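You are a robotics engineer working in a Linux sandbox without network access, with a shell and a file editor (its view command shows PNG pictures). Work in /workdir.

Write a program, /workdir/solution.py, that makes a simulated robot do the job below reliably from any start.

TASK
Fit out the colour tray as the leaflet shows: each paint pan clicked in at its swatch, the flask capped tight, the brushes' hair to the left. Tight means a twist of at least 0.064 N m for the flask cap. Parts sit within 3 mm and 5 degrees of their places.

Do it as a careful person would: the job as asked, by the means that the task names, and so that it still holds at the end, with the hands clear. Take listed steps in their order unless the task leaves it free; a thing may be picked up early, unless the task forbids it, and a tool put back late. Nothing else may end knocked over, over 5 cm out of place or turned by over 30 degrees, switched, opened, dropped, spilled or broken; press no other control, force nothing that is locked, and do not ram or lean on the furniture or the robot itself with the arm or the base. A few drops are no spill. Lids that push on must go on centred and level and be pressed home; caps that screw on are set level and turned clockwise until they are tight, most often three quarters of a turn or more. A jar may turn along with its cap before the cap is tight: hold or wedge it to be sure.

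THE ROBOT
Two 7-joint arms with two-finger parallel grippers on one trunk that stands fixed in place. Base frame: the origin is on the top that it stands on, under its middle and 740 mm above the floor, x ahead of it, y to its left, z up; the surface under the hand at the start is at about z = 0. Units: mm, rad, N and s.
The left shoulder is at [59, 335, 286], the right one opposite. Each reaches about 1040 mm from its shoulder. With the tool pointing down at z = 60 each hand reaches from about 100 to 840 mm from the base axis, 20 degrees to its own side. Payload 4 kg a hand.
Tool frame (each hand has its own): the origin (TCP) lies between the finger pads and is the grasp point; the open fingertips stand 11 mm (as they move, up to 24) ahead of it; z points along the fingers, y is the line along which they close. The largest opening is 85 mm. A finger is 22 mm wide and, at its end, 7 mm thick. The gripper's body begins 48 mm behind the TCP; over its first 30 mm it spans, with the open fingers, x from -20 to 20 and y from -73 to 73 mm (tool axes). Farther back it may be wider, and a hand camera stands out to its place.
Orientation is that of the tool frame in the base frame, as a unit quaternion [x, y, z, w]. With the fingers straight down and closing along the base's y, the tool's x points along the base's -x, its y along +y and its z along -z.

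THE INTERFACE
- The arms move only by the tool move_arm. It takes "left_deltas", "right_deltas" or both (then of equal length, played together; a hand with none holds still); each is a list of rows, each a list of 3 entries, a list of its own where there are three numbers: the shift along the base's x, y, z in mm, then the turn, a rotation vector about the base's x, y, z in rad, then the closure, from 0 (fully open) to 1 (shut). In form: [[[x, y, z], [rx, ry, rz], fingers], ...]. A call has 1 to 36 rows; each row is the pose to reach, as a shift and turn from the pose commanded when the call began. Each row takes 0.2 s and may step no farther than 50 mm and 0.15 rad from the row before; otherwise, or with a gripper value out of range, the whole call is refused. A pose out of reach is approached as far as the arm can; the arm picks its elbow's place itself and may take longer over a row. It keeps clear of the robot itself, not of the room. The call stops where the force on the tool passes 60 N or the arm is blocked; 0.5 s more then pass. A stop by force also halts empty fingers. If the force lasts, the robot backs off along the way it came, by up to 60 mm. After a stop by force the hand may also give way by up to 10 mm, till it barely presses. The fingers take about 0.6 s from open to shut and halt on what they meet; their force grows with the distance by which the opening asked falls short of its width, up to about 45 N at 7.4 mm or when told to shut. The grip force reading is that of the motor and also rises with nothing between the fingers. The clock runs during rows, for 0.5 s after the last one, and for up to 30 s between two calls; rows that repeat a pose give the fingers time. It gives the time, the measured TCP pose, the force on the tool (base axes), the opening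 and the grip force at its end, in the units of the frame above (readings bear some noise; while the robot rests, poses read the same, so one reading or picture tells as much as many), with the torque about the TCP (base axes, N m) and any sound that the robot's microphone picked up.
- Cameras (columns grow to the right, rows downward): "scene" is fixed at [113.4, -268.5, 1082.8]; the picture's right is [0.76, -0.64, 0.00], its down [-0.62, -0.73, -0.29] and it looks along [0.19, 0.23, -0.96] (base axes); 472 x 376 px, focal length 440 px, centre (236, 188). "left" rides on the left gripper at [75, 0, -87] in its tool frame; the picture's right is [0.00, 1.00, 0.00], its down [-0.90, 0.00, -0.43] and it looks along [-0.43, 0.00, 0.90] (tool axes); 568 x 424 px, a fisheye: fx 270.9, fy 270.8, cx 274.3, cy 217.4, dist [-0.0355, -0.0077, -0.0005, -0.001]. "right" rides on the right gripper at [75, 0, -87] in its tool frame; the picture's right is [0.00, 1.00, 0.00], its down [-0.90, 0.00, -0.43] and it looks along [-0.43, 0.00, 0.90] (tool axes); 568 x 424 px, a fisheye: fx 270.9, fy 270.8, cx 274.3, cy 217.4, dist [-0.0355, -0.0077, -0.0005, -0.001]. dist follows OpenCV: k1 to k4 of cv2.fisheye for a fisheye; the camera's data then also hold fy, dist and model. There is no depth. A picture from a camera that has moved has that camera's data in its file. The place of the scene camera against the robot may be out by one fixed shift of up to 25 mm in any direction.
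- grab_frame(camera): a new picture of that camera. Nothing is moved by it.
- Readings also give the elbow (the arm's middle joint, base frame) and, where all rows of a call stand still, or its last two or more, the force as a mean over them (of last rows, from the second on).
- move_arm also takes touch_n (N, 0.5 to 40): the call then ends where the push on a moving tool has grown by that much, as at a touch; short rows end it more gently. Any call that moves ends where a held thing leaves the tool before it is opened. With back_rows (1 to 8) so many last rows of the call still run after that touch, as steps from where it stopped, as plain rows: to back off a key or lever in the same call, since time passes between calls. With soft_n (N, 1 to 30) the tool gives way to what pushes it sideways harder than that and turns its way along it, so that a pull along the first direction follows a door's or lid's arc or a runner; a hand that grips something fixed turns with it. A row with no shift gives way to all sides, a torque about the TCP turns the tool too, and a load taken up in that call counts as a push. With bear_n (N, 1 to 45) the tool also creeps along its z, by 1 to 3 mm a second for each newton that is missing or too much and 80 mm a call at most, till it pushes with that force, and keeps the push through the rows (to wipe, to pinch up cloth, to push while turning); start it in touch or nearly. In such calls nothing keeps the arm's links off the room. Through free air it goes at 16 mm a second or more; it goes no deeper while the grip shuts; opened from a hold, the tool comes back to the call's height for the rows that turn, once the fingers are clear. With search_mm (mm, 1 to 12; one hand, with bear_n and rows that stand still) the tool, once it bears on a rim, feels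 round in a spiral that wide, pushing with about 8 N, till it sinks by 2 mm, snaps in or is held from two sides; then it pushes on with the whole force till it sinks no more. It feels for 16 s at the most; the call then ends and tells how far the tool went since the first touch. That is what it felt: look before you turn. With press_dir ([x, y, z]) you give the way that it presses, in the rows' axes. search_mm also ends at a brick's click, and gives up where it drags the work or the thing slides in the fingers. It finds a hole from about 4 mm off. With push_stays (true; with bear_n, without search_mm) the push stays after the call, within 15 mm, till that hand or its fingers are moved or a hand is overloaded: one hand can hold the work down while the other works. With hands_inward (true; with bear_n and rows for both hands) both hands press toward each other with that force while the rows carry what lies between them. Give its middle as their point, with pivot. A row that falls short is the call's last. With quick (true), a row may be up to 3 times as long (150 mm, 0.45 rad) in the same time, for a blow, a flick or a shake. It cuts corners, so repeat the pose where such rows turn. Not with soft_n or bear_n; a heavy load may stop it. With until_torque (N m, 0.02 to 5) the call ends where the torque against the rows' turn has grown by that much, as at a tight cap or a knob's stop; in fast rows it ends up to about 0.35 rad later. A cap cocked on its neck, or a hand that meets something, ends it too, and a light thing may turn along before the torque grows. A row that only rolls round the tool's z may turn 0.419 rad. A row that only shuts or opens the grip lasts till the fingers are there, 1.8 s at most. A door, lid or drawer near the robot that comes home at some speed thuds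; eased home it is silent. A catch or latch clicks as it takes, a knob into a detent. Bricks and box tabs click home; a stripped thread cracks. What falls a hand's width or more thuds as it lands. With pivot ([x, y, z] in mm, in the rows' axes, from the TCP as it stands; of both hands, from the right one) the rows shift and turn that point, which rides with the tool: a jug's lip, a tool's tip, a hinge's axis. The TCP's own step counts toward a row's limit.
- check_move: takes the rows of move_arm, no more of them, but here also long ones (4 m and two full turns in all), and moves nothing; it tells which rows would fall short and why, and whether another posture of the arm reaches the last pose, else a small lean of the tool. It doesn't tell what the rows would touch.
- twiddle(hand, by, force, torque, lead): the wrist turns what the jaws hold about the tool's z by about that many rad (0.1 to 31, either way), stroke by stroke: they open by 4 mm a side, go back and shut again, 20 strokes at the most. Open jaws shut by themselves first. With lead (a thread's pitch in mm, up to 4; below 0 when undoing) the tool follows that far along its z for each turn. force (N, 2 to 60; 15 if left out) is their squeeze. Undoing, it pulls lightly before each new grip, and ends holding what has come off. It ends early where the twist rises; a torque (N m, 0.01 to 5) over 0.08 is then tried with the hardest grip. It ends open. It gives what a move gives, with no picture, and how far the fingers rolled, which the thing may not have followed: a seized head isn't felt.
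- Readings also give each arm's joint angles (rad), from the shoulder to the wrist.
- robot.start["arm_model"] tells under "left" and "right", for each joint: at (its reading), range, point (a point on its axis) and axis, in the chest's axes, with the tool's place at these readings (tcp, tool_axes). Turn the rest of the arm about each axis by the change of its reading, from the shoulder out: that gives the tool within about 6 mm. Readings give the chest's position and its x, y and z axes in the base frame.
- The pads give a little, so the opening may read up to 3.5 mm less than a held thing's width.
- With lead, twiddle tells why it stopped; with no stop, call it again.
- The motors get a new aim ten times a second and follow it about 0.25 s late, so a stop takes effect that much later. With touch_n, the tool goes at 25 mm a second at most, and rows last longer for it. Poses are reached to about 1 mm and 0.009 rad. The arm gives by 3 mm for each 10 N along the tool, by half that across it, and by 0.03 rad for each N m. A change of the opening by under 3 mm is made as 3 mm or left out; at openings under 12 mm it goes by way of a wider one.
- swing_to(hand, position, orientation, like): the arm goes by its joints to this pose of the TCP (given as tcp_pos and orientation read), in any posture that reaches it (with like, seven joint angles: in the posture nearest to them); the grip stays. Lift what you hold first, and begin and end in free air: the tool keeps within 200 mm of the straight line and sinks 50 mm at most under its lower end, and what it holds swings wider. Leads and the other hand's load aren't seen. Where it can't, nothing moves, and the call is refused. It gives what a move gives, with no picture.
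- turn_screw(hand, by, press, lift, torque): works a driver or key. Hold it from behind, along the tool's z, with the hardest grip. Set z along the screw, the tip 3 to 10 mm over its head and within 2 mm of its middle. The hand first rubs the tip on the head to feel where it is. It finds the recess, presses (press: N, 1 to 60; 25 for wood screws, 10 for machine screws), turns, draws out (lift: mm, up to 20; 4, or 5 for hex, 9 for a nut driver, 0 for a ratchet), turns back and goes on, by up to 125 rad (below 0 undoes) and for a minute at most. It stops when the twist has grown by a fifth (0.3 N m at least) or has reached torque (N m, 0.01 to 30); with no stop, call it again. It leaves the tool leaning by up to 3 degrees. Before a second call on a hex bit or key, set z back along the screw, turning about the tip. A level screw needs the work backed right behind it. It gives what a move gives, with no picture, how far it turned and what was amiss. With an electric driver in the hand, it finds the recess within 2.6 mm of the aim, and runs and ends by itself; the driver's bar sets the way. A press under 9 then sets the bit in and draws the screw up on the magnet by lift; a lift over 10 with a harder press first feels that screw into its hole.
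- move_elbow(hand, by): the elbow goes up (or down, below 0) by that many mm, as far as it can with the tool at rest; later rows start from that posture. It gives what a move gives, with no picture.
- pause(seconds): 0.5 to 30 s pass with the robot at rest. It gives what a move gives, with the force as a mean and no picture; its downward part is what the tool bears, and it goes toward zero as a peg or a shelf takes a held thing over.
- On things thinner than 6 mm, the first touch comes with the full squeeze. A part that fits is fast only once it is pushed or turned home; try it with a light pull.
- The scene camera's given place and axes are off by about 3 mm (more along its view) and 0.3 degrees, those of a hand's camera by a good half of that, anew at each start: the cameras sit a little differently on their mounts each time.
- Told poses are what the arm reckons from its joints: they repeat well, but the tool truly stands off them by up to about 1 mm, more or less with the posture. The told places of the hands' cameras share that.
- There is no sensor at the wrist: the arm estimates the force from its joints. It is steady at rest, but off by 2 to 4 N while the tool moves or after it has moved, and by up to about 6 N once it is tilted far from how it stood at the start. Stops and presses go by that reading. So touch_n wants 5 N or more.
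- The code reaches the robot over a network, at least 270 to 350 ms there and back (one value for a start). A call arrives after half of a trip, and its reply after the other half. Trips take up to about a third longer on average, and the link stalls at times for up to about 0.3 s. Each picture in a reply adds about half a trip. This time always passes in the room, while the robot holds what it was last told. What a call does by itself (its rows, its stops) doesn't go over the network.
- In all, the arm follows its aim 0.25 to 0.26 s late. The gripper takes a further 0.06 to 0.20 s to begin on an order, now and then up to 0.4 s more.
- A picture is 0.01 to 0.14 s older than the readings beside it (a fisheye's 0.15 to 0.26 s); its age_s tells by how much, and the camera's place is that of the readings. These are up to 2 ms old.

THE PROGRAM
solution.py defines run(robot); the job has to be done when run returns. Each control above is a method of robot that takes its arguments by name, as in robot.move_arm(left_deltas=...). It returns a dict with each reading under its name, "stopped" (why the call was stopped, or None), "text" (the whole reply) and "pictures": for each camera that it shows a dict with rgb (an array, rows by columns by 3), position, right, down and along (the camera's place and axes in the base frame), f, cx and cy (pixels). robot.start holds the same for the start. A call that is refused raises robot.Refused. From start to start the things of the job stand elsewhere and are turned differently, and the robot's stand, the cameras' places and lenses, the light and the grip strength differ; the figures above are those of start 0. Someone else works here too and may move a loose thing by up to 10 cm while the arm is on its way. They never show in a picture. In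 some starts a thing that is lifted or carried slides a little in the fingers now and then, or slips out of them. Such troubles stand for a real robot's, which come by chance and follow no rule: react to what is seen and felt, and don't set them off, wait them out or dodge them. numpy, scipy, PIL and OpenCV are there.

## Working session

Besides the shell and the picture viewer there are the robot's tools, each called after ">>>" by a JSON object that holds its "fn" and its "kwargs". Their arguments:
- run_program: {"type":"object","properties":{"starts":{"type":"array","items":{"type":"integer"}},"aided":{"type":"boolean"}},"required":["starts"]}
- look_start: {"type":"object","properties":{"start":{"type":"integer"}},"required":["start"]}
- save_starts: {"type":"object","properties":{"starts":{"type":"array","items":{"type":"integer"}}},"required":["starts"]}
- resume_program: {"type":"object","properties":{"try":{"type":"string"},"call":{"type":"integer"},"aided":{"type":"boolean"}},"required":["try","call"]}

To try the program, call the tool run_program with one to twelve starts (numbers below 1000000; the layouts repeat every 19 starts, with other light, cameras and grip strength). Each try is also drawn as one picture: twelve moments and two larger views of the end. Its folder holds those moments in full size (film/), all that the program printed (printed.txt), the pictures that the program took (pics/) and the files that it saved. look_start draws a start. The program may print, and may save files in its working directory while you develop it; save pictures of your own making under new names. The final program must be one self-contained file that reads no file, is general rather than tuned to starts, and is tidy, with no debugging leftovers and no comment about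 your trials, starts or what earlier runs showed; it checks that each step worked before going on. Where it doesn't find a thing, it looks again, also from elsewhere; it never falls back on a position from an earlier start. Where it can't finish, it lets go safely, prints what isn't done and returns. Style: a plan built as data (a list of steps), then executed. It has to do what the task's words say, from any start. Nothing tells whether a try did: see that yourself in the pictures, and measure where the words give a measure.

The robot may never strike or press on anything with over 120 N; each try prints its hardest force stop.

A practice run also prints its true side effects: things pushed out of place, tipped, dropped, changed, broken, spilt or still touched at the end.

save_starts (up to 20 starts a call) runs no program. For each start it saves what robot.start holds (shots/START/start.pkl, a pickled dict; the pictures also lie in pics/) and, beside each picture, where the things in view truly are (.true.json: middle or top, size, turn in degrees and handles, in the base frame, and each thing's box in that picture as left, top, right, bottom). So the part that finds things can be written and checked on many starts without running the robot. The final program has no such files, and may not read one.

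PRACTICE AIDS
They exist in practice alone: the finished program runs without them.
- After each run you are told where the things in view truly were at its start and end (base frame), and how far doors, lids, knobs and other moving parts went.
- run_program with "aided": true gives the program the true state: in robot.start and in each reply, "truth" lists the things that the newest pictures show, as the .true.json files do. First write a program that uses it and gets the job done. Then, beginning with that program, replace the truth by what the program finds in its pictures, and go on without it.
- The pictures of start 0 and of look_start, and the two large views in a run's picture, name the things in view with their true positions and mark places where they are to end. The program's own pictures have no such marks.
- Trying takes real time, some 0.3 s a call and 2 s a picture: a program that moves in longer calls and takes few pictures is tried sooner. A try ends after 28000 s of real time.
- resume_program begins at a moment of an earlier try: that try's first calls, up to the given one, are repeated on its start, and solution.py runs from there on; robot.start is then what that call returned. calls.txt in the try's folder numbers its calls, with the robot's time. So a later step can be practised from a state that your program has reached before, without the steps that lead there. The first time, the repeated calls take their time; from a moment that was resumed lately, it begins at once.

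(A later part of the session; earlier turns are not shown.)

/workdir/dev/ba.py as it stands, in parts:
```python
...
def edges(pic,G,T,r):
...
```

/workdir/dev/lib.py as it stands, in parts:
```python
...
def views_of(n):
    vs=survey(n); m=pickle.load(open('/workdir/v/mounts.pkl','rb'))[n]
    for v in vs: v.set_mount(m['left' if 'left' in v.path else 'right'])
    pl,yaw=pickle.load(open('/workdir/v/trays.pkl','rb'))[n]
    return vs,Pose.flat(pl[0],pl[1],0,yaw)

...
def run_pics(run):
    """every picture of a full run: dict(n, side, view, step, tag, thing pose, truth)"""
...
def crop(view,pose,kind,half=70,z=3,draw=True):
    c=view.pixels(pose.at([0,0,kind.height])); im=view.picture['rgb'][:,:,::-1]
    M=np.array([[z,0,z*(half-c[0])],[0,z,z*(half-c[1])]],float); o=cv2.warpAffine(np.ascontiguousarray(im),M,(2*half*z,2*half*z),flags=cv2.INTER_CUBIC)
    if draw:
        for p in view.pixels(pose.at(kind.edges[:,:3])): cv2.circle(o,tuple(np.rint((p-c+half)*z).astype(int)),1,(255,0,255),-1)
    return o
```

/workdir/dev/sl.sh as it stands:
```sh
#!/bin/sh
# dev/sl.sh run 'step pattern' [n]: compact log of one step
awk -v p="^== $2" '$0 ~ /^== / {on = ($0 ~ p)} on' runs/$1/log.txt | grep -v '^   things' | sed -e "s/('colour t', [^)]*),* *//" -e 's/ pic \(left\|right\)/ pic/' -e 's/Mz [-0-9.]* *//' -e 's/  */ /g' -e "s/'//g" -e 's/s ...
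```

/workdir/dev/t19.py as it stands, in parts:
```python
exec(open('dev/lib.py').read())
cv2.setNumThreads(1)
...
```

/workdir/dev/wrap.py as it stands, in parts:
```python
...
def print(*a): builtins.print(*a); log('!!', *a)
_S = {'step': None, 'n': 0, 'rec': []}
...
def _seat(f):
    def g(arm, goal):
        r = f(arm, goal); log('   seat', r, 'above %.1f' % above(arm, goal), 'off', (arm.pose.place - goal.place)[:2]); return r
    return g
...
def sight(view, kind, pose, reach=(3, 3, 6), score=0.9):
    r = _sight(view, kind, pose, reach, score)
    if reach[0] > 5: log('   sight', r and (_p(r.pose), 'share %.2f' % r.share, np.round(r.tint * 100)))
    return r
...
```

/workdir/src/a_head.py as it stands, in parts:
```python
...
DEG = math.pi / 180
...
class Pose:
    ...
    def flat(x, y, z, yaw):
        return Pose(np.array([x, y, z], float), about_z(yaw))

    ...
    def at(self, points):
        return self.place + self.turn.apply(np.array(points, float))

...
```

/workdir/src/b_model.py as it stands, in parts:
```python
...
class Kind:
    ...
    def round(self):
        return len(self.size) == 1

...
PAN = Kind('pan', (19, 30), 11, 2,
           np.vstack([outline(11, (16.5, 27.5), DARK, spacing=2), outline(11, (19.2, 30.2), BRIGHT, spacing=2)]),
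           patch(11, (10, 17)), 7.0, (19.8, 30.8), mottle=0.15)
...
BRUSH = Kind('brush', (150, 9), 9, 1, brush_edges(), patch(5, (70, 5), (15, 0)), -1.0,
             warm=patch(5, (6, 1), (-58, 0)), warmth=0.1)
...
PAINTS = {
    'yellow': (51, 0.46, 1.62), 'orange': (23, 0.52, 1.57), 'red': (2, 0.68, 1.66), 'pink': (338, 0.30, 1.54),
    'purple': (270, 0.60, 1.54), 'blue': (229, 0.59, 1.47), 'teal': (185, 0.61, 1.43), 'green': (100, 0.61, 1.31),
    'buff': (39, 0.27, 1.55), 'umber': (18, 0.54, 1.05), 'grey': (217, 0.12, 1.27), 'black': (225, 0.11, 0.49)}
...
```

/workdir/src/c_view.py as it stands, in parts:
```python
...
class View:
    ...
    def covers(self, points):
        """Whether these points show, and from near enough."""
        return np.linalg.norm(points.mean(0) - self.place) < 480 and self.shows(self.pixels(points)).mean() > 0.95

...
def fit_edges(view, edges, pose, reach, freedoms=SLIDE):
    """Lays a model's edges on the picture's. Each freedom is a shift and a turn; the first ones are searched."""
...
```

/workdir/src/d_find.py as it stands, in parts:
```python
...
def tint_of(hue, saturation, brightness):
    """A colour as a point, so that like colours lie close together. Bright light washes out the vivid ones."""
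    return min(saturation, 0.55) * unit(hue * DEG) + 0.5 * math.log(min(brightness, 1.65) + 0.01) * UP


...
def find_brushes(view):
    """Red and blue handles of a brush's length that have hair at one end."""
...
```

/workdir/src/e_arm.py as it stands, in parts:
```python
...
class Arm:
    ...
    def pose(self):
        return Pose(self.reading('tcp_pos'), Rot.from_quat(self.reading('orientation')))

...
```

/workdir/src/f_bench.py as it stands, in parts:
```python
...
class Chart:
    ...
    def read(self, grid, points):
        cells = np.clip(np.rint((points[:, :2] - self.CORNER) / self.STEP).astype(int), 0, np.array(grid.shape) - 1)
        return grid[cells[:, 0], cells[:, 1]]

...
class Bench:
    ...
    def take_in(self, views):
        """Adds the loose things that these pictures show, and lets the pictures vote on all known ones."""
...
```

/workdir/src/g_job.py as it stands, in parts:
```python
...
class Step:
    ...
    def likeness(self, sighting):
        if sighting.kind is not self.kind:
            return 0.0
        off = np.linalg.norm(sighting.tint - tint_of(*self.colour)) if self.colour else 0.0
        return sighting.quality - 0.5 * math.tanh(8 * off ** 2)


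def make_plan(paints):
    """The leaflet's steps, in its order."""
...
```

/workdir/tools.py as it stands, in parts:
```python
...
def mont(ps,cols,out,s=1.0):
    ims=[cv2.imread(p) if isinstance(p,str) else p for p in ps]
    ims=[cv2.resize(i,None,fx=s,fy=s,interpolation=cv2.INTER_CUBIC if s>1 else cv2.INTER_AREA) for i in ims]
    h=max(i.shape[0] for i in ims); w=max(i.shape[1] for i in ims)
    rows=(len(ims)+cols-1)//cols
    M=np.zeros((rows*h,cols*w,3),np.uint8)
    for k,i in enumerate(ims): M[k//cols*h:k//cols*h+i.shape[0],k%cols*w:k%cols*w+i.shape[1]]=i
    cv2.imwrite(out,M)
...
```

>>> {"fn": "run_program", "kwargs": {"starts": [31,24], "aided": true}}

```text
start 31: the program ran to its end; ended at 1140 s after 674 calls; force stops 0; side effects: none; picture: runs/017_start31/film.png
truly, at the start (base frame, mm): colour tray middle [242.0, -96.0, 17.0], turned -90.0 degrees; square water flask middle [-27.0, -106.0, 26.0], turned -45.0 degrees; brass dipper cup middle [301.0, -319.0, 14.0], turned -92.0 degrees; brass dipper cup middle [484.0, -338.0, 14.0], turned 24.0 degrees; putty eraser middle [407.0, -242.0, 8.0], turned 77.0 degrees; china mixing tile middle [132.0, -494.0, 8.0], turned 26.0 degrees; red pocket brush middle [410.0, -80.0, 16.0], turned -91.0 degrees; blue pocket brush middle [373.0, -79.0, 16.0], turned -91.0 degrees; yellow paint pan middle [374.0, 81.0, 6.0], turned 103.0 degrees; orange paint pan middle [-1.0, 218.0, 6.0], turned 139.0 degrees; red paint pan middle [276.0, 189.0, 6.0], turned -80.0 degrees; pink paint pan middle [169.0, 126.0, 6.0], turned -143.0 degrees; purple paint pan middle [447.0, 249.0, 6.0], turned -59.0 degrees; blue paint pan middle [99.0, 82.0, 6.0], turned 108.0 degrees; teal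 paint pan middle [155.0, 211.0, 6.0], turned 28.0 degrees; green paint pan middle [361.0, 203.0, 6.0], turned 70.0 degrees
truly, at the end (base frame, mm): colour tray middle [233.0, -93.0, 17.0], turned -91.0 degrees; square water flask middle [293.0, -156.0, 40.0], turned -93.0 degrees; brass dipper cup middle [292.0, -215.0, 28.0], turned -71.0 degrees; brass dipper cup middle [234.0, -215.0, 28.0], turned -154.0 degrees; putty eraser middle [235.0, -156.0, 22.0], turned 89.0 degrees; china mixing tile middle [172.0, -186.0, 22.0], turned 89.0 degrees; red pocket brush middle [409.0, -80.0, 16.0], turned -91.0 degrees; blue pocket brush middle [155.0, -38.0, 29.0], turned -91.0 degrees; yellow paint pan middle [290.0, 38.0, 20.0], turned 90.0 degrees; orange paint pan middle [289.0, 9.0, 20.0], turned -90.0 degrees; red paint pan middle [289.0, -20.0, 20.0], turned -91.0 degrees; pink paint pan middle [289.0, -49.0, 20.0], turned 89.0 degrees; purple paint pan middle [288.0, -77.0, 20.0], turned -90.0 degrees; blue paint pan middle [288.0, -106.0, 20.0], turned 90.0 degrees; teal paint pan middle [201.0, 202.0, 10.0], turned 144.0 degrees; green paint pan middle [235.0, 10.0, 20.0], turned 89.0 degrees
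teal pan: it slipped out of the fingers
back cup: it is not where it was seen
front cup: it is not where it was seen
Not done: teal pan (it was not found)
Not done: red brush (it was not found)

start 24: the program ran to its end; ended at 757 s after 394 calls; force stops 0; side effects: none; picture: runs/017_start24/film.png
truly, at the start (base frame, mm): colour tray middle [238.0, -30.0, 17.0], turned -90.0 degrees; square water flask middle [12.0, -111.0, 26.0], turned -174.0 degrees; brass dipper cup middle [411.0, -358.0, 14.0], turned 147.0 degrees; brass dipper cup middle [150.0, -458.0, 14.0], turned 155.0 degrees; putty eraser middle [199.0, -253.0, 8.0], turned 41.0 degrees; china mixing tile middle [296.0, -339.0, 8.0], turned 92.0 degrees; red pocket brush middle [411.0, -61.0, 16.0], turned -93.0 degrees; blue pocket brush middle [374.0, -59.0, 16.0], turned -93.0 degrees; yellow paint pan middle [346.0, 208.0, 6.0], turned -105.0 degrees; orange paint pan middle [-11.0, 280.0, 6.0], turned 132.0 degrees; red paint pan middle [400.0, 106.0, 6.0], turned 160.0 degrees; pink paint pan middle [96.0, 177.0, 6.0], turned -120.0 degrees; purple paint pan middle [485.0, 292.0, 6.0], turned 60.0 degrees; blue paint pan middle [156.0, 178.0, 6.0], turned -100.0 degrees; teal paint pan middle [217.0, 229.0, 6.0], turned 23.0 degrees; green paint pan middle [241.0, 286.0, 6.0], turned 147.0 degrees
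truly, at the end (base frame, mm): colour tray middle [240.0, -34.0, 17.0], turned -89.0 degrees; square water flask middle [301.0, -95.0, 40.0], turned 89.0 degrees; brass dipper cup middle [245.0, -156.0, 29.0], turned 147.0 degrees; brass dipper cup middle [303.0, -155.0, 28.0], turned -112.0 degrees; putty eraser middle [243.0, -96.0, 22.0], turned 91.0 degrees; china mixing tile middle [182.0, -129.0, 22.0], turned 92.0 degrees; red pocket brush middle [189.0, 19.0, 29.0], turned -89.0 degrees; blue pocket brush middle [161.0, 18.0, 29.0], turned -89.0 degrees; yellow paint pan middle [293.0, 99.0, 20.0], turned -88.0 degrees; orange paint pan middle [293.0, 70.0, 20.0], turned -89.0 degrees; red paint pan middle [294.0, 41.0, 20.0], turned 91.0 degrees; pink paint pan middle [294.0, 12.0, 20.0], turned 91.0 degrees; purple paint pan middle [295.0, -17.0, 20.0], turned -89.0 degrees; blue paint pan middle [295.0, -46.0, 20.0], turned -89.0 degrees; teal paint pan middle [239.0, 98.0, 20.0], turned -89.0 degrees; green paint pan middle [239.0, 69.0, 20.0], turned 91.0 degrees
purple pan: it is not where it was seen
mixing tile: this hand cannot bring it to its place
flask: it slipped out of the fingers
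```

```bash
cd /workdir; python dev/sum.py 017; W=170 dev/sl.sh 017_start31 'teal' 30; grep -m1 things runs/017_start31/log.txt
```

```text
017_start24 ["['red brush']"] survey 47s | yellow 24s l 35.4 | orange 40s l>-30 l 35.4 | red 19s l S 35.3 | pink 28s r S 35.7 | purple 36s l !#95 it is not where it was seen! look l 36.3 | blue 39s l>-16 l 40.0 | teal 25s r 36.0 | green 35s r S 35.3 | buff 18s r S 35.3 | umber 22s r S 35.2 | grey 39s r>-16 r S 35.2 | black 19s r S 34.5 | eraser 22s l 35.2 | mixing tile 80s r !#233 this hand cannot bring it to its place! look r S 31.9 | back cup 40s r>-23 r 35.1 | front cup 16s r 35.3 | flask 58s r>-23 r STOP#324 the held thing left the tool  !#324 it slipped out of the fingers! look look r 35.2 | flask cap 85s r>-23 r T0.420 36.9 | red brush 28s look r 34.9 | blue brush 27s r 34.7 | cpu 54
017_start31 ['flask -25,-105 q79/1?', "['red brush']"] survey 45s | yellow 26s l 39.5 | orange 42s l>-23 l S 35.3 | red 17s l 36.1 | pink 25s r 35.8 | purple 24s l S 34.9 | blue 21s l 36.0 | teal 152s r STOP#122 the held thing left the tool  !#122 it slipped out of the fingers! look look look look look look look look look look look look look look look look look look look look look look look look look look look | green 18s l 35.6 | buff 14s l 38.8 | umber 16s l 36.5 | grey 40s l>-36 l 36.5 | black 15s l 36.0 | eraser 21s r 34.5 | mixing tile 57s r>-36 l S 34.2 | back cup 34s r !#310 it is not where it was seen! look r 34.1 | front cup 57s r>0 !#329 it is not where it was seen! look r>0 l 32.4 | flask 29s r 34.9 | flask cap 97s r>-30 r T0.260 36.2 | red brush 131s look look look look look look look look look look look look look look look look look look look look look look look look look look | blue brush 18s l 34.9 | teal 113s look look look look look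 look look look look look look look look look look look look look look look look look look look look look | red brush 117s look look look look look look look look look look look look look look look look look look look look look look look look look look !#674 teal pan (it was not found)! !#674 red brush (it was not found)! | cpu 144
== teal pan cpu 23
#115 207.8 l 18 [369.1 330.6 520. ] [-207.9 0.1] w 41.0 F [-1.3 0.4 1.4] 
 take [155.3 209.3 0. ] 30.4 q0.97 5 right w 30 lean 0 direct
#117 214.1 r 25 [155.1 209.2 52. ] [-149.5 0.1] w 46.1 F [ 0.1 -1. -1. ] 
#118 pic [(teal pai, [155.0, 211.0, 6.0], 28.0, 0)]
 sight ([154.6 211.2 0. ] 28.2, share 1.00, array([-55., -6., 15.]))
#119 216.5 r 2 {touch_n: 12} [154.7 211.1 30.2] [-151.8 0.1] w 46.1 F [ 0.1 -0.8 -0.7] 
#120 218.5 r 1 [154.8 211.1 30.5] [-151.8 0.1] w 29.9 F [ 0.1 -0.8 -0.7] 
#122 220.6 r 20 [161.4 203.6 76.4] [-157.9 0.1] w 21.2 F [-0.2 -2.2 -1. ] row 3: the held thing left the tool 
!! teal pan: it slipped out of the fingers
#123 221.6 r 1 [161.2 203.6 109.8] [-157.9 0.2] w 21.2 F [0.7 0.1 0.4] 
#124 223.6 r 3 [161.1 203.6 210.6] [-157.9 0.2] w 85.3 F [ 1.6 -0.2 -1.6] 
#125 pic [(teal pai, [201.0, 202.0, 10.0], 144.0, 90)]
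 tray True share 0.99 seen 0.98 dz 1.5
#127 230.1 r 18 [ 448.1 -296.3 239.8] [-30.1 4.9] w 85.3 F [ 0.3 1.4 -1. ] 
#128 pic [(teal pai, [201.0, 202.0, 10.0], 144.0, 90)]
#130 234.0 r 5 [ 306.5 -286.6 189.9] [-25. 24.8] w 85.3 F [ 1.9 -1.2 -1. ] 
#131 pic [(teal pai, [201.0, 202.0, 10.0], 144.0, 90)]
#133 238.8 r 9 [148.5 -85.7 189.5] [35. 25.4] w 85.3 F [ 0. -3.5 0. ] 
#134 pic [(teal pai, [201.0, 202.0, 10.0], 144.0, 90)]
#135 242.9 r move_elbow0 {hand: right, by: 150} [148.8 -85.9 189.5] [34.9 25.4] w 85.3 F [-2.6 0.3 -0.4] [right hand out of reach, approached as far as the arm can: row 1
#137 245.6 r 7 [383.2 -60.2 240.7] [ 4.9 -0.2] w 85.3 F [ 0. -2.6 -2.7] 
#138 pic [(teal pai, [201.0, 202.0, 10.0], 144.0, 90)]
#140 250.4 r 9 [101. -93.5 199.4] [-24.7 0.2] w 85.3 F [ 0.4 -1.4 -1.8] 
#141 pic [(teal pai, [201.0, 202.0, 10.0], 144.0, 90)]
#142 check right hand would fall short: row 23, 24, 25, 26, 27, 28, 29, 30, 31 (row 23: joint 6, 7 at its end (1 is at the shoulder); short by 4.0 mm and 0.768 rad; anoth
#143 check right hand would fall short: row 23, 24, 25, 26, 27, 28, 29, 30, 31 (row 23: joint 6, 7 at its end (1 is at the shoulder); short by 4.0 mm and 0.768 rad; anoth
 vias [array([239., 80., 223., 255., 0.])]
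#144 check right hand would fall short: row 24, 25, 26, 27, 28, 29, 30, 31, 32 (row 24: joint 6, 7 at its end (1 is at the shoulder); short by 4.0 mm and 0.768 rad; anoth
 vias [array([334., 9., 223., 81., 10.])]
   things yellow  372,81 q91/6; orange  0,215 q88/2; red pan 276,188 q90/6; pink pa 169,124 q93/4; purple  447,249 q93/4; blue pa 99,80 q89/3; teal pa 155,209 q97/5; green p 360,202 q84/5; buff pa 242,101 q88/5; umber p 318,287 q93/5; grey pa 29,119 q78/2; black p 324,112 q91/7; eraser 407,-242 q99/5; mixing  132,-494 q103/3; back cu 485,-339 q99/2; front c 299,-318 q104/4; flask -25,-105 q79/1?; flask c 19,-232 q98/2; blue br 372,-78 q105/6 MISSING ['red brush']
```

View /workdir/runs/017_start24/film.png

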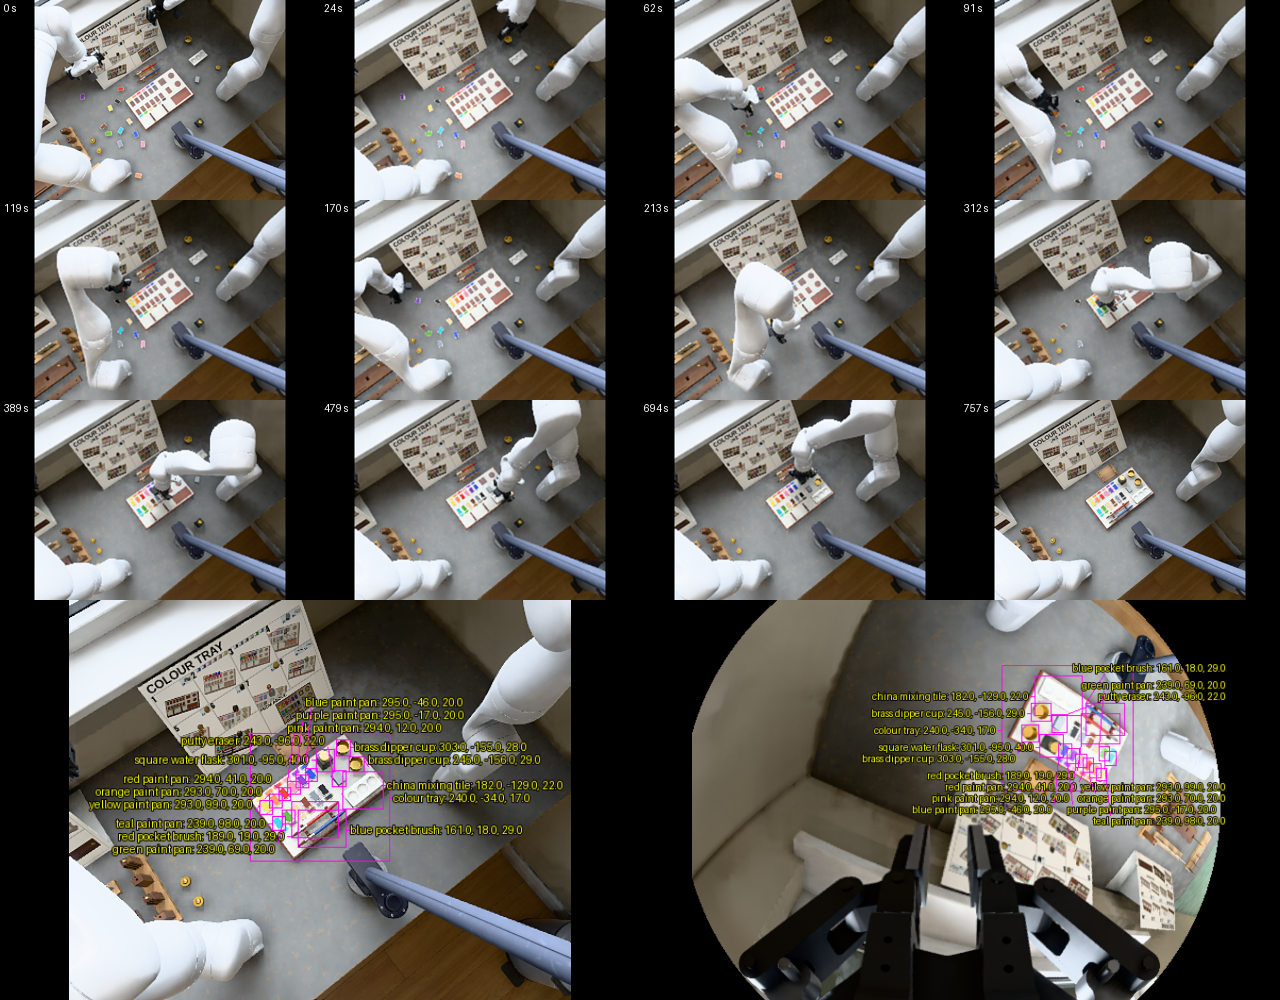

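```bash
cd /workdir; sed -i "s/'above %.1f' % above(arm, goal), 'off', (arm.pose.place - goal.place)\[:2\]/'above %.1f' % (_S['above'])/" dev/wrap.py; cat >> dev/wrap.py <<'EOF'
_above = above
def above(arm, goal):
    _S['above'] = _above(arm, goal); return _S['above']
EOF
cat > dev/t25.py <<'EOF'
exec(open('dev/lib.py').read())
R=run_pics('017_start31'); ims=[]
for r in R:
    if r['n'] in (118,125):
        t=r['truth'][0]; ims.append(crop(r['view'],Pose.flat(*t['centre'][:2],0,0),PAN,50,3,False))
k=0
for r in R:
    v=r['view']; P=Pose.flat(410,-80,11.5,-91*DEG)
    if v.covers(P.at(BRUSH.edges[:,:3])) and k<8:
        k+=1; o=crop(v,P,BRUSH,75,2,False); s=sight(v,BRUSH,P,(3,3,1)); f=fit_edges(v,BRUSH.edges,P,np.array([3,3,1.]))
        cv2.putText(o,'%d %s %.2f n%d'%(r['n'],bool(s),f.share,len(find_brushes(v))),(5,15),0,.5,(0,255,255),1); ims.append(o)
mont(ims,5,'v/b.png')
EOF
timeout 500 python dev/t25.py
```

```text
(no output)
```

View /workdir/v/b.png

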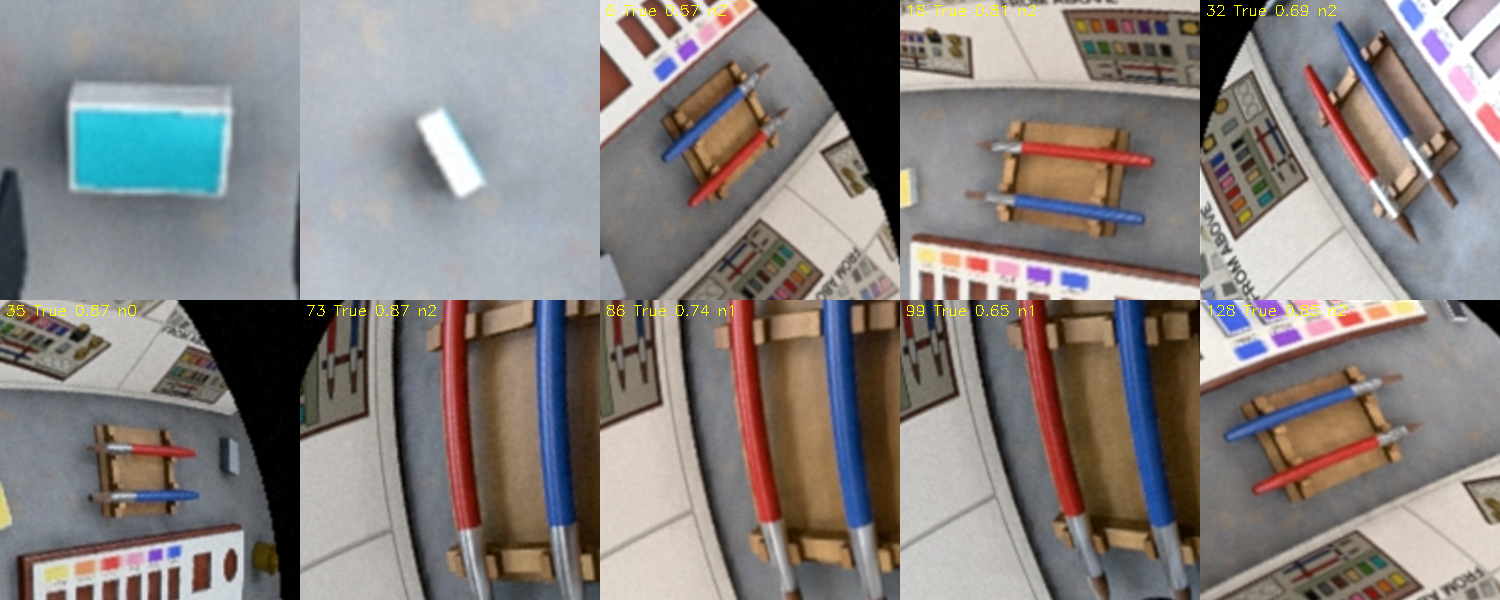

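```bash
cd /workdir; cat > dev/t25.py <<'EOF'
exec(open('dev/lib.py').read())
cv2.setNumThreads(1)
for run in sys.argv[1:]:
    vs=[r['view'] for r in run_pics(run) if r['step'] is None]
    B=Bench(); B.tray=views_of(int(run[9:])%19)[1]; B.plan=make_plan(list(PAINTS))[-2:]; B.take_in(vs)
    for o in B.sightings: print(run,o.pose.place,'%.0f'%(o.pose.yaw/DEG),'q%.2f'%o.quality,np.round(o.votes,2),o.tint,'%.0f'%o.distance,[round(s.likeness(o),2) for s in B.plan])
print([tint_of(*s.colour) for s in B.plan])
EOF
timeout 500 python dev/t25.py 017_start31 017_start24 015_start0 015_start4
```

```text
017_start31 [372.9  -78.95  11.5 ] -91 q1.06 [0.59 0.68 0.94 0.65 0.65 0.89] [-0.43 -0.34 -0.  ] 318 [np.float64(0.56), np.float64(1.0)]
017_start31 [406.81 -79.77  11.5 ] -91 q0.68 [0.   0.81 0.69 0.  ] [ 0.54  0.08 -0.14] 350 [np.float64(0.37), np.float64(0.18)]
017_start24 [373.11 -58.14  11.5 ] -92 q1.04 [0.65 0.94 0.56 0.91] [-0.43 -0.35 -0.01] 312 [np.float64(0.54), np.float64(0.98)]
017_start24 [408.04 -59.99  11.5 ] -92 q0.80 [0.87 0.69 0.  ] [ 0.54  0.08 -0.16] 345 [np.float64(0.46), np.float64(0.3)]
015_start0 [475.62 -85.98  11.5 ] -86 q0.66 [0.   0.61 0.   0.79] [-0.42 -0.35  0.25] 381 [np.float64(0.16), np.float64(0.58)]
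015_start0 [512.35 -83.63  11.5 ] -86 q0.63 [0.   0.52 0.   0.65] [0.55 0.05 0.25] 390 [np.float64(0.59), np.float64(0.13)]
015_start0 [516.29 -78.19  11.5 ] -85 q0.79 [0.   0.41 0.72 0.48] [0.46 0.04 0.09] 422 [np.float64(0.74), np.float64(0.29)]
015_start4 [ 482.15 -130.72   11.5 ] -90 q1.01 [0.74 0.56 0.46 0.9 ] [-0.43 -0.35  0.25] 364 [np.float64(0.51), np.float64(0.93)]
015_start4 [ 519.33 -130.62   11.5 ] -90 q0.78 [0.   0.63 0.83] [0.55 0.05 0.25] 373 [np.float64(0.74), np.float64(0.28)]
[array([0.55, 0.04, 0.15]), array([-0.43, -0.35,  0.12])]
```

```bash
cd /workdir; for r in 017_start31 017_start24; do grep -E '^== |^   held|mounts' runs/$r/log.txt | sed -e 's/.*part at/   part/' -e 's/ cpu.*//' | tr '\n' ' ' | sed -e 's/  */ /g' -e 's/part \[[^]]*\] [-0-9.]* //g' -e 's/ 0\. \]/]/g' -e 's/tray //g'; echo; done; W=150 dev/sl.sh 017_start24 'mixing' 70 | cut -c1-175
```

```text
 mounts [array([ 2.2, 0.1, -3.5, 4.5, -0.2, -0.4]), array([ 1.1, 0.4, 2.8, 1.7, -2.3, -1.8])] [242.4 -96.] -89.5 == yellow pan [241.9 -95.2] -89.5 == orange pan [241.9 -94.9] -89.5 == red pan [241.5 -95.] -89.5 == pink pan [241.3 -94.2] -89.6 == purple pan [241.6 -94.5] -89.4 == blue pan [241.5 -94.7] -89.4 == teal pan == green pan [241.4 -93.9] -89.3 == buff pan [242. -93.6] -88.8 == umber pan [241.1 -92.] -89.3 == grey pan [240.9 -91.9] -89.2 == black pan [240.9 -92.] -89.2 == eraser [241.5 -93.2] -89.4 == mixing tile [240.6 -91.6] -89.1 == back cup [234.3 -93.3] -90.6 [234.1 -93.2] -90.5 == front cup [232.8 -93.4] -90.4 == flask [234.1 -92.3] -90.5 == flask cap [233.7 -93.2] -90.6 == red brush == blue brush [233.4 -92.4] -90.4 == teal pan == red brush 
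 mounts [array([ 0.9, 1.6, 0.9, -1.3, 3.6, 0.5]), array([ 0.8, 2.3, 2.6, -0.8, 0.3, 0.6])] [239.1 -29.6] -89.8 == yellow pan [238.4 -29.2] -89.8 == orange pan [238. -29.2] -89.7 == red pan [237.6 -29.3] -89.6 == pink pan [237.7 -28.9] -89.7 == purple pan [237.4 -29.2] -89.7 == blue pan [237.4 -28.7] -89.6 == teal pan [237.6 -28.3] -89.6 == green pan [237. -28.3] -89.4 == buff pan [238.9 -34.6] -89.9 == umber pan [238.9 -34.6] -89.9 == grey pan [238.7 -34.1] -89.9 == black pan [238.6 -34.] -90.0 == eraser [237.9 -36.3] -89.8 == mixing tile [238.8 -34.3] -89.9 == back cup [240.6 -33.8] -88.8 == front cup [240.5 -33.5] -88.8 == flask [240.4 -33.8] -88.8 == flask cap [240.4 -33.6] -88.8 == red brush [240.3 -33.5] -88.8 == blue brush [240. -32.8] -88.8 
== mixing tile cpu 26
#228 424.6 l 18 [369.5 329.6 519.2] [-25. 0.2] w 43.5 F [-1.3 -0.2 0.3] 
 take [ 295.9 -338.1 0. ] 92.2 q1.07 3 right w 48 lean 0 direct
#230 429.4 r 13 [ 296. -337.6 53.6] [-267.6 0.1] w 64.0 F [-0.3 -0.6 -0.2] 
#231 pic [(china mi, [296.0, -339.0, 8.0], 92.0, 0)]
 sight ([ 295.8 -339.1 0. ] 92.2, share 0.93, array([-6., -1., 25.]))
#232 432.3 r 2 {touch_n: 12} [ 297.2 -339.2 28.5] [-268.1 -0.2] w 64.0 F [ 1.9 -0.1 1.6] 
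#233 434.2 r 1 [ 297.4 -339.1 28.7] [-268.1 -0.1] w 48.0 F [1.7 0.3 3.6] 
#234 check right hand would fall short: row 22, 23, 24, 25, 26, 27, 28 (row 22: joint 1, 4 at its end (1 is at the shoulder); short by 11.0 mm and 0.1
#235 check right hand would fall short: row 22, 23, 24, 25, 26, 27, 28 (row 22: joint 1, 4 at its end (1 is at the shoulder); short by 11.0 mm and 0.1
 vias [array([232., 55., 98., 211., 0.])]
#236 check right hand would fall short: row 22, 23, 24, 25, 26, 27, 28 (row 22: joint 1, 4 at its end (1 is at the shoulder); short by 5.0 mm and 0.05
 vias [array([232., -2., 98., 94., -0.])]
#237 check right hand would fall short: row 23, 24, 25, 26, 27, 28, 29 (row 23: joint 1, 4 at its end (1 is at the shoulder); short by 11.0 mm and 0.1
 vias [array([238., 55., 98., 211., 0.])]
#238 check right hand would fall short: row 22, 23, 24, 25, 26, 27, 28 (row 22: joint 1, 4 at its end (1 is at the shoulder); short by 5.0 mm and 0.07
#239 check right hand would fall short: row 6, 7, 8, 9, 10, 11, 12 (row 6: joint 1, 4, 7 at its end (1 is at the shoulder); short by 6.0 mm and 0.0 ra
#240 check right hand would fall short: row 6, 7, 8, 9, 10, 11, 12 (row 6: joint 1, 4, 7 at its end (1 is at the shoulder); short by 6.0 mm and 0.0 ra
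 vias [array([232., 29., 98., 94., -0.])]
#241 check right hand would fall short: row 9, 10, 11, 12, 13, 14 (row 9: joint 1, 4, 7 at its end (1 is at the shoulder); short by 32.0 mm and 0.14 r
 vias [array([232., 29., 98., 31., 0.])]
#242 check right hand would fall short: row 6, 7, 8, 9, 10, 11, 12, 13, 14 (row 6: joint 1, 4, 7 at its end (1 is at the shoulder); short by 10.0 mm a
 vias [array([232., 29., 208., 94., -0.])]
#243 check right hand would fall short: row 9, 10, 11, 12, 13, 14 (row 9: joint 1, 4, 7 at its end (1 is at the shoulder); short by 5.0 mm and 0.017 r
!! mixing tile: this hand cannot bring it to its place
#244 441.6 r 1 [ 296.2 -339.3 43. ] [-268.1 -0.1] w 48.0 F [ 0.3 -2.2 -3.4] 
#245 check right hand would fall short: row 13, 14, 15, 16, 17, 18, 19, 20, 21, 22, 23, 24 (row 13: joint 1 at its end (1 is at the shoulder); short b
#246 check right hand would fall short: row 13, 14, 15, 16, 17, 18, 19, 20, 21, 22, 23, 24 (row 13: joint 1 at its end (1 is at the shoulder); short b
 vias [array([240., -2., 92., 94., -0.])]
#247 check right hand would fall short: row 14, 15, 16, 17, 18, 19, 20, 21, 22, 23, 24, 25 (row 14: joint 1 at its end (1 is at the shoulder); short b
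 vias [array([573., 74., 92., 106., 0.])]
#248 check right hand would fall short: row 13, 14, 15, 16, 17, 18, 19, 20, 21, 22, 23, 24, 25 (row 13: joint 1 at its end (1 is at the shoulder); sho
 vias [array([237., -2., 92., 94., -0.])]
#249 check right hand would fall short: row 14, 15, 16, 17, 18, 19, 20, 21, 22, 23, 24, 25 (row 14: joint 1 at its end (1 is at the shoulder); short b
#251 449.2 r 9 [ 319.1 -400.2 48.9] [60.2 0.2] w 48.0 F [ 2.3 -0.4 0.4] 
#252 451.3 r 1 {touch_n: 6} [ 319. -400.3 28.8] [60.2 0.1] w 48.0 F [-1.5 -0.5 2.5] row 1: touch 
#253 452.8 r 2 [ 319.8 -400.7 63.9] [60.1 0.2] w 59.2 F [ 0.2 -0.6 1.1] 
#254 453.8 r 1 [ 319.8 -400.1 110.1] [60.3 0.2] w 59.2 F [ 0.8 -2.1 0.4] 
#255 455.3 r 3 [ 319.5 -400.1 209.5] [60.3 0.2] w 85.1 F [ 0.9 -0.1 1. ] 
#256 pic [(china mi, [320.0, -400.0, 8.0], 60.0, 0)]
 tray False None
 take [ 320. -400. 0.] -120.0 q1.09 3 right w 48 lean 0 direct
#258 459.9 r 7 [ 319.8 -399.8 54.4] [59.7 0. ] w 64.3 F [ 1.2 0.5 -0.2] 
#259 pic [(china mi, [320.0, -400.0, 8.0], 60.0, 0)]
 sight ([ 319.2 -399.9 0. ] -119.6, share 0.79, array([-6., -4., 25.]))
#260 462.5 r 2 {touch_n: 12} [ 319.1 -399.8 27.5] [60.6 -0.4] w 64.3 F [ 1. -0.8 1.6] 
#261 464.3 r 1 [ 319.3 -400. 27.8] [60.6 -0.4] w 48.0 F [ 1.6 -0.9 1.8] 
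#262 check right hand would fall short: row 25, 26, 27, 28, 29, 30, 31, 32 (row 25: joint 1, 4, 7 at its end (1 is at the shoulder); short by 9.0 mm a
#263 check right hand would fall short: row 25, 26, 27, 28, 29, 30, 31, 32 (row 25: joint 1, 4, 7 at its end (1 is at the shoulder); short by 9.0 mm a
 vias [array([232., -16., 97., 76., -0.])]
#264 check right hand would fall short: row 26, 27, 28, 29, 30, 31, 32, 33 (row 26: joint 1, 4, 7 at its end (1 is at the shoulder); short by 9.0 mm a
 vias [array([240., -16., 97., 76., -0.])]
#265 check right hand would fall short: row 26, 27, 28, 29, 30, 31, 32, 33 (row 26: joint 1, 4, 7 at its end (1 is at the shoulder); short by 9.0 mm a
 vias [array([232., 55., 97., 211., 0.])]
#266 check right hand would fall short: row 24, 25, 26, 27, 28, 29, 30, 31, 32 (row 24: joint 1, 4, 7 at its end (1 is at the shoulder); short by 9.0 
#267 check right hand would fall short: row 8, 9, 10, 11, 12, 13, 14 (row 8: joint 1, 7 at its end (1 is at the shoulder); short by 31.0 mm and 0.052 
#268 check right hand would fall short: row 8, 9, 10, 11, 12, 13, 14 (row 8: joint 1, 7 at its end (1 is at the shoulder); short by 31.0 mm and 0.052 
 vias [array([232., 22., 97., 76., -0.])]
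#269 check right hand would fall short: row 9, 10, 11, 12, 13, 14, 15 (row 9: joint 1, 4, 7 at its end (1 is at the shoulder); short by 8.0 mm and 0.0
 vias [array([232., 22., 97., 31., 0.])]
#270 check right hand would fall short: row 7, 8, 9, 10, 11, 12, 13, 14, 15 (row 7: joint 1, 4, 7 at its end (1 is at the shoulder); short by 21.0 mm 
 vias [array([232., 22., 207., 76., -0.])]
#272 476.5 r 14 [ 178.7 -129.9 66.5] [-269.9 0.4] w 48.0 F [ 0. 0.8 -0.2] 
#273 pic [(china mi, [179.0, -131.0, 46.0], 90.0, 1)]
 tray True share 0.78 seen 0.43 dz -0.7
 held [-0. 0. 27.8] -> [-0. 0. 27.8] part at [ 178.7 -130.1 38.7] -89.9 tray [238.8 -34.3 0. ] -89.9
#274 479.4 r 2 {touch_n: 7} [ 179. -129.6 46.6] [-269.9 0.1] w 48.0 F [-0.2 -0.6 1.1] row 2: touch 
#275 497.3 r 3 {bear_n: 10, search_mm: 3.5} [ 182.1 -128.6 41.8] [-267.6 -0.5] w 48.0 F [ 7. -1.5 8.3] [right hand out of reach, approached as far as 
#276 499.6 r 2 [ 178.4 -131.8 73.7] [-266.6 -0.5] w 59.2 F [-1.6 -0.5 0.6] 
 seat True above 31.9 off [-0.6 -3.3]
```

```bash
cd /workdir; cat dev/t22.py | head -30; timeout 500 python dev/t22.py 017_start31 017_start24
```

```text
exec(open('dev/lib.py').read())
ims=[]
for run in sys.argv[1:]:
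  P={r['n']:r for r in run_pics(run)}
  for r in pickle.load(open(f'runs/{run}/held.pkl','rb')):
    k=KN[r['kind']]; tool=Pose(r['tool'][0],Rot.from_quat(r['tool'][1])); held=Pose(r['held'][0],Rot.from_quat(r['held'][1])); part=tool*held
    tr=[t for t in r['truth'] if apart(t['centre'],part.place)<12 and t['centre'][2]>part.place[2] and 'tray' not in t['name']]
    tt=[t for t in r['truth'] if 'tray' in t['name']][0]
    m=re.findall(r'\[[^]]*\]',P[r['n']]['next'][1]); b,a=[np.array(list(map(float,x.strip('[]').split()))) for x in m[:2]]
    s='%s %3d %s %-11s before %s fitted shift %s trayerr %s'%(run[-1],r['n'],P[r['n']]['side'][0],r['step'],b[:2],(a-b)[:2],tool.turn.inv().apply(np.array(tt['centre'])-r['tray'][0])[:2].round(1))
    if tr: s+=' true shift %s yaw %.0f tilt %d'%(tool.turn.inv().apply(np.array(tr[0]['centre'])-part.place-k.top/2*UP).round(1),wrap(tr[0]['yaw']-part.yaw/DEG,90),tr[0]['tilt'])
    print(s)
    v=View(r['pic'],r['width'],r['mount'])
    if k is not PAN or r['n']<130: o=crop(v,part,k,half=(105 if k in (TILE,BRUSH) else 70),z=(2 if k in (TILE,BRUSH) else 3)); cv2.putText(o,'%s %d'%(run[-1],r['n']),(5,15),0,.55,(0,255,255),1); ims.append(o)
mont(ims[:18],6,'v/a.png',0.62)
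1  43 l yellow pan  before [0. 0.] fitted shift [0. 0.] trayerr [ 0.8 -0.1] true shift [-0.4 -1.  -0.3] yaw -0 tilt 0
1  62 l orange pan  before [-0.1 -0. ] fitted shift [0. 0.] trayerr [ 0.1 -0.2] true shift [ 0.1 -0.6 -0.7] yaw -0 tilt 0
1  73 l red pan     before [-0.1  0. ] fitted shift [0. 0.] trayerr [ 0.1 -0.5] true shift [-0.4  0.2  0.1] yaw -0 tilt 1
1  86 r pink pan    before [ 0.2 -0. ] fitted shift [0. 0.] trayerr [ 0.7 -0.6] true shift [ 0.9 -0.4  0.2] yaw -1 tilt 1
1  99 l purple pan  before [0.5 0. ] fitted shift [0. 0.] trayerr [ 0.5 -0.3] true shift [-1.5 -0.2 -0.2] yaw 0 tilt 0
1 110 l blue pan    before [0.1 0. ] fitted shift [0. 0.] trayerr [ 0.3 -0.5] true shift [-0.1  0.5 -0.2] yaw 0 tilt 0
1 219 l green pan   before [0.3 0. ] fitted shift [0. 0.] trayerr [0.1 0.4] true shift [-0.9 -0.  -0.8] yaw -1 tilt 0
1 230 l buff pan    before [0. 0.] fitted shift [0. 0.] trayerr [0.4 0.9]
1 240 l umber pan   before [0.2 0. ] fitted shift [0. 0.] trayerr [1.1 0.1]
1 259 l grey pan    before [-0.5  0. ] fitted shift [0. 0.] trayerr [1.2 0. ]
1 269 l black pan   before [-1.  0.] fitted shift [0. 0.] trayerr [ 1.2 -0.1]
1 281 r eraser      before [-0.3 -0. ] fitted shift [0. 0.] trayerr [ 0.2 -0.6] true shift [-0.  -0.1 -0.8] yaw 0 tilt 1
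1 303 l mixing tile before [0.1 0. ] fitted shift [0. 0.] trayerr [ 1.4 -0.2] true shift [-0.3  0.6 -0.4] yaw 0 tilt 1
1 322 r back cup    before [ 0.5 -0. ] fitted shift [0. 0.] trayerr [ 0.7 -1.1] true shift [ 0.2 -0.2 -0.6] yaw 20 tilt 0
1 325 r back cup    before [ 0.5 -0. ] fitted shift [0. 0.] trayerr [ 0.6 -0.9] true shift [ 1.1 -0.3 -0.3] yaw 21 tilt 1
1 353 l front cup   before [-0.5  0. ] fitted shift [0. 0.] trayerr [0.4 0.1] true shift [ 1.3  0.2 -0.4] yaw 27 tilt 0
1 365 r flask       before [0.3 0. ] fitted shift [0. 0.] trayerr [ 1.1 -0.6] true shift [0.1 0.3 0. ] yaw -0 tilt 1
1 385 r flask cap   before [-0.1  0. ] fitted shift [0. 0.] trayerr [ 0.2 -0.7]
1 499 l blue brush  before [ 0.1 -0. ] fitted shift [0. 0.] trayerr [0.5 0.5] true shift [ 0.7 -0.4 -1.4] yaw -0 tilt 7
4  44 l yellow pan  before [0.4 0. ] fitted shift [0. 0.] trayerr [0.9 0.4] true shift [ 0.2  0.3 -0.4] yaw -0 tilt 1
4  64 l orange pan  before [-0.5  0. ] fitted shift [0. 0.] trayerr [ 0.8 -0.1] true shift [ 0.6 -0.5 -0.1] yaw -0 tilt 0
4  75 l red pan     before [0.4 0. ] fitted shift [0. 0.] trayerr [ 0.6 -0.3] true shift [ 0.1 -0.6 -0.3] yaw -0 tilt 1
4  88 r pink pan    before [0.7 0. ] fitted shift [0. 0.] trayerr [ 1.2 -0.2] true shift [-0.1 -0.1 -0.1] yaw 0 tilt 0
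4 107 l purple pan  before [ 0.5 -0. ] fitted shift [0. 0.] trayerr [ 0.8 -0.6] true shift [-0.6  0.2  0.3] yaw -0 tilt 0
4 134 l blue pan    before [-0.1  0. ] fitted shift [0. 0.] trayerr [ 0.3 -0.7] true shift [ 0.9 -0.8 -0.1] yaw 0 tilt 0
4 146 r teal pan    before [ 0.4 -0. ] fitted shift [0. 0.] trayerr [ 0.7 -0.3] true shift [-0.1 -0.  -0.5] yaw -0 tilt 1
4 157 r green pan   before [0.2 0. ] fitted shift [0. 0.] trayerr [0.7 0. ] true shift [ 0.  -0.1 -0.6] yaw 1 tilt 1
4 169 r buff pan    before [-0.  0.] fitted shift [0. 0.] trayerr [ 0.5 -0.1]
4 180 r umber pan   before [-0.4 -0. ] fitted shift [0. 0.] trayerr [ 0.5 -0.2]
4 200 r grey pan    before [ 0.3 -0. ] fitted shift [0. 0.] trayerr [ 1.  -0.2]
4 211 r black pan   before [0.5 0. ] fitted shift [0. 0.] trayerr [ 1.1 -0.5]
4 224 l eraser      before [-0.1  0. ] fitted shift [0. 0.] trayerr [1.4 1. ] true shift [1.4 0.4 0.2] yaw -1 tilt 0
4 273 r mixing tile before [-0.  0.] fitted shift [0. 0.] trayerr [ 0.8 -0.3] true shift [ 0.9 -0.3  0.1] yaw -0 tilt 1
4 295 r back cup    before [-0.2  0. ] fitted shift [0. 0.] trayerr [ 0.1 -0.6] true shift [-0.1 -0.3 -0.7] yaw -23 tilt 1
4 305 r front cup   before [ 0.6 -0. ] fitted shift [0. 0.] trayerr [-0.5 -0.5] true shift [-0.3  0.1 -0.1] yaw -33 tilt 1
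4 338 r flask       before [-0.3  0. ] fitted shift [0. 0.] trayerr [-0.2 -0.4] true shift [-0.9  0.4 -0.1] yaw 0 tilt 0
4 357 r flask cap   before [-0.8 -0. ] fitted shift [0. 0.] trayerr [-0.4 -0.3]
4 379 r red brush   before [0.5 0. ] fitted shift [0. 0.] trayerr [-0.4 -0.4] true shift [ 0.5 -0.2 -1. ] yaw -0 tilt 7
4 389 r blue brush  before [-0.2  0. ] fitted shift [0. 0.] trayerr [1.2 0. ] true shift [ 2.  -0.1 -0.9] yaw -0 tilt 9
```

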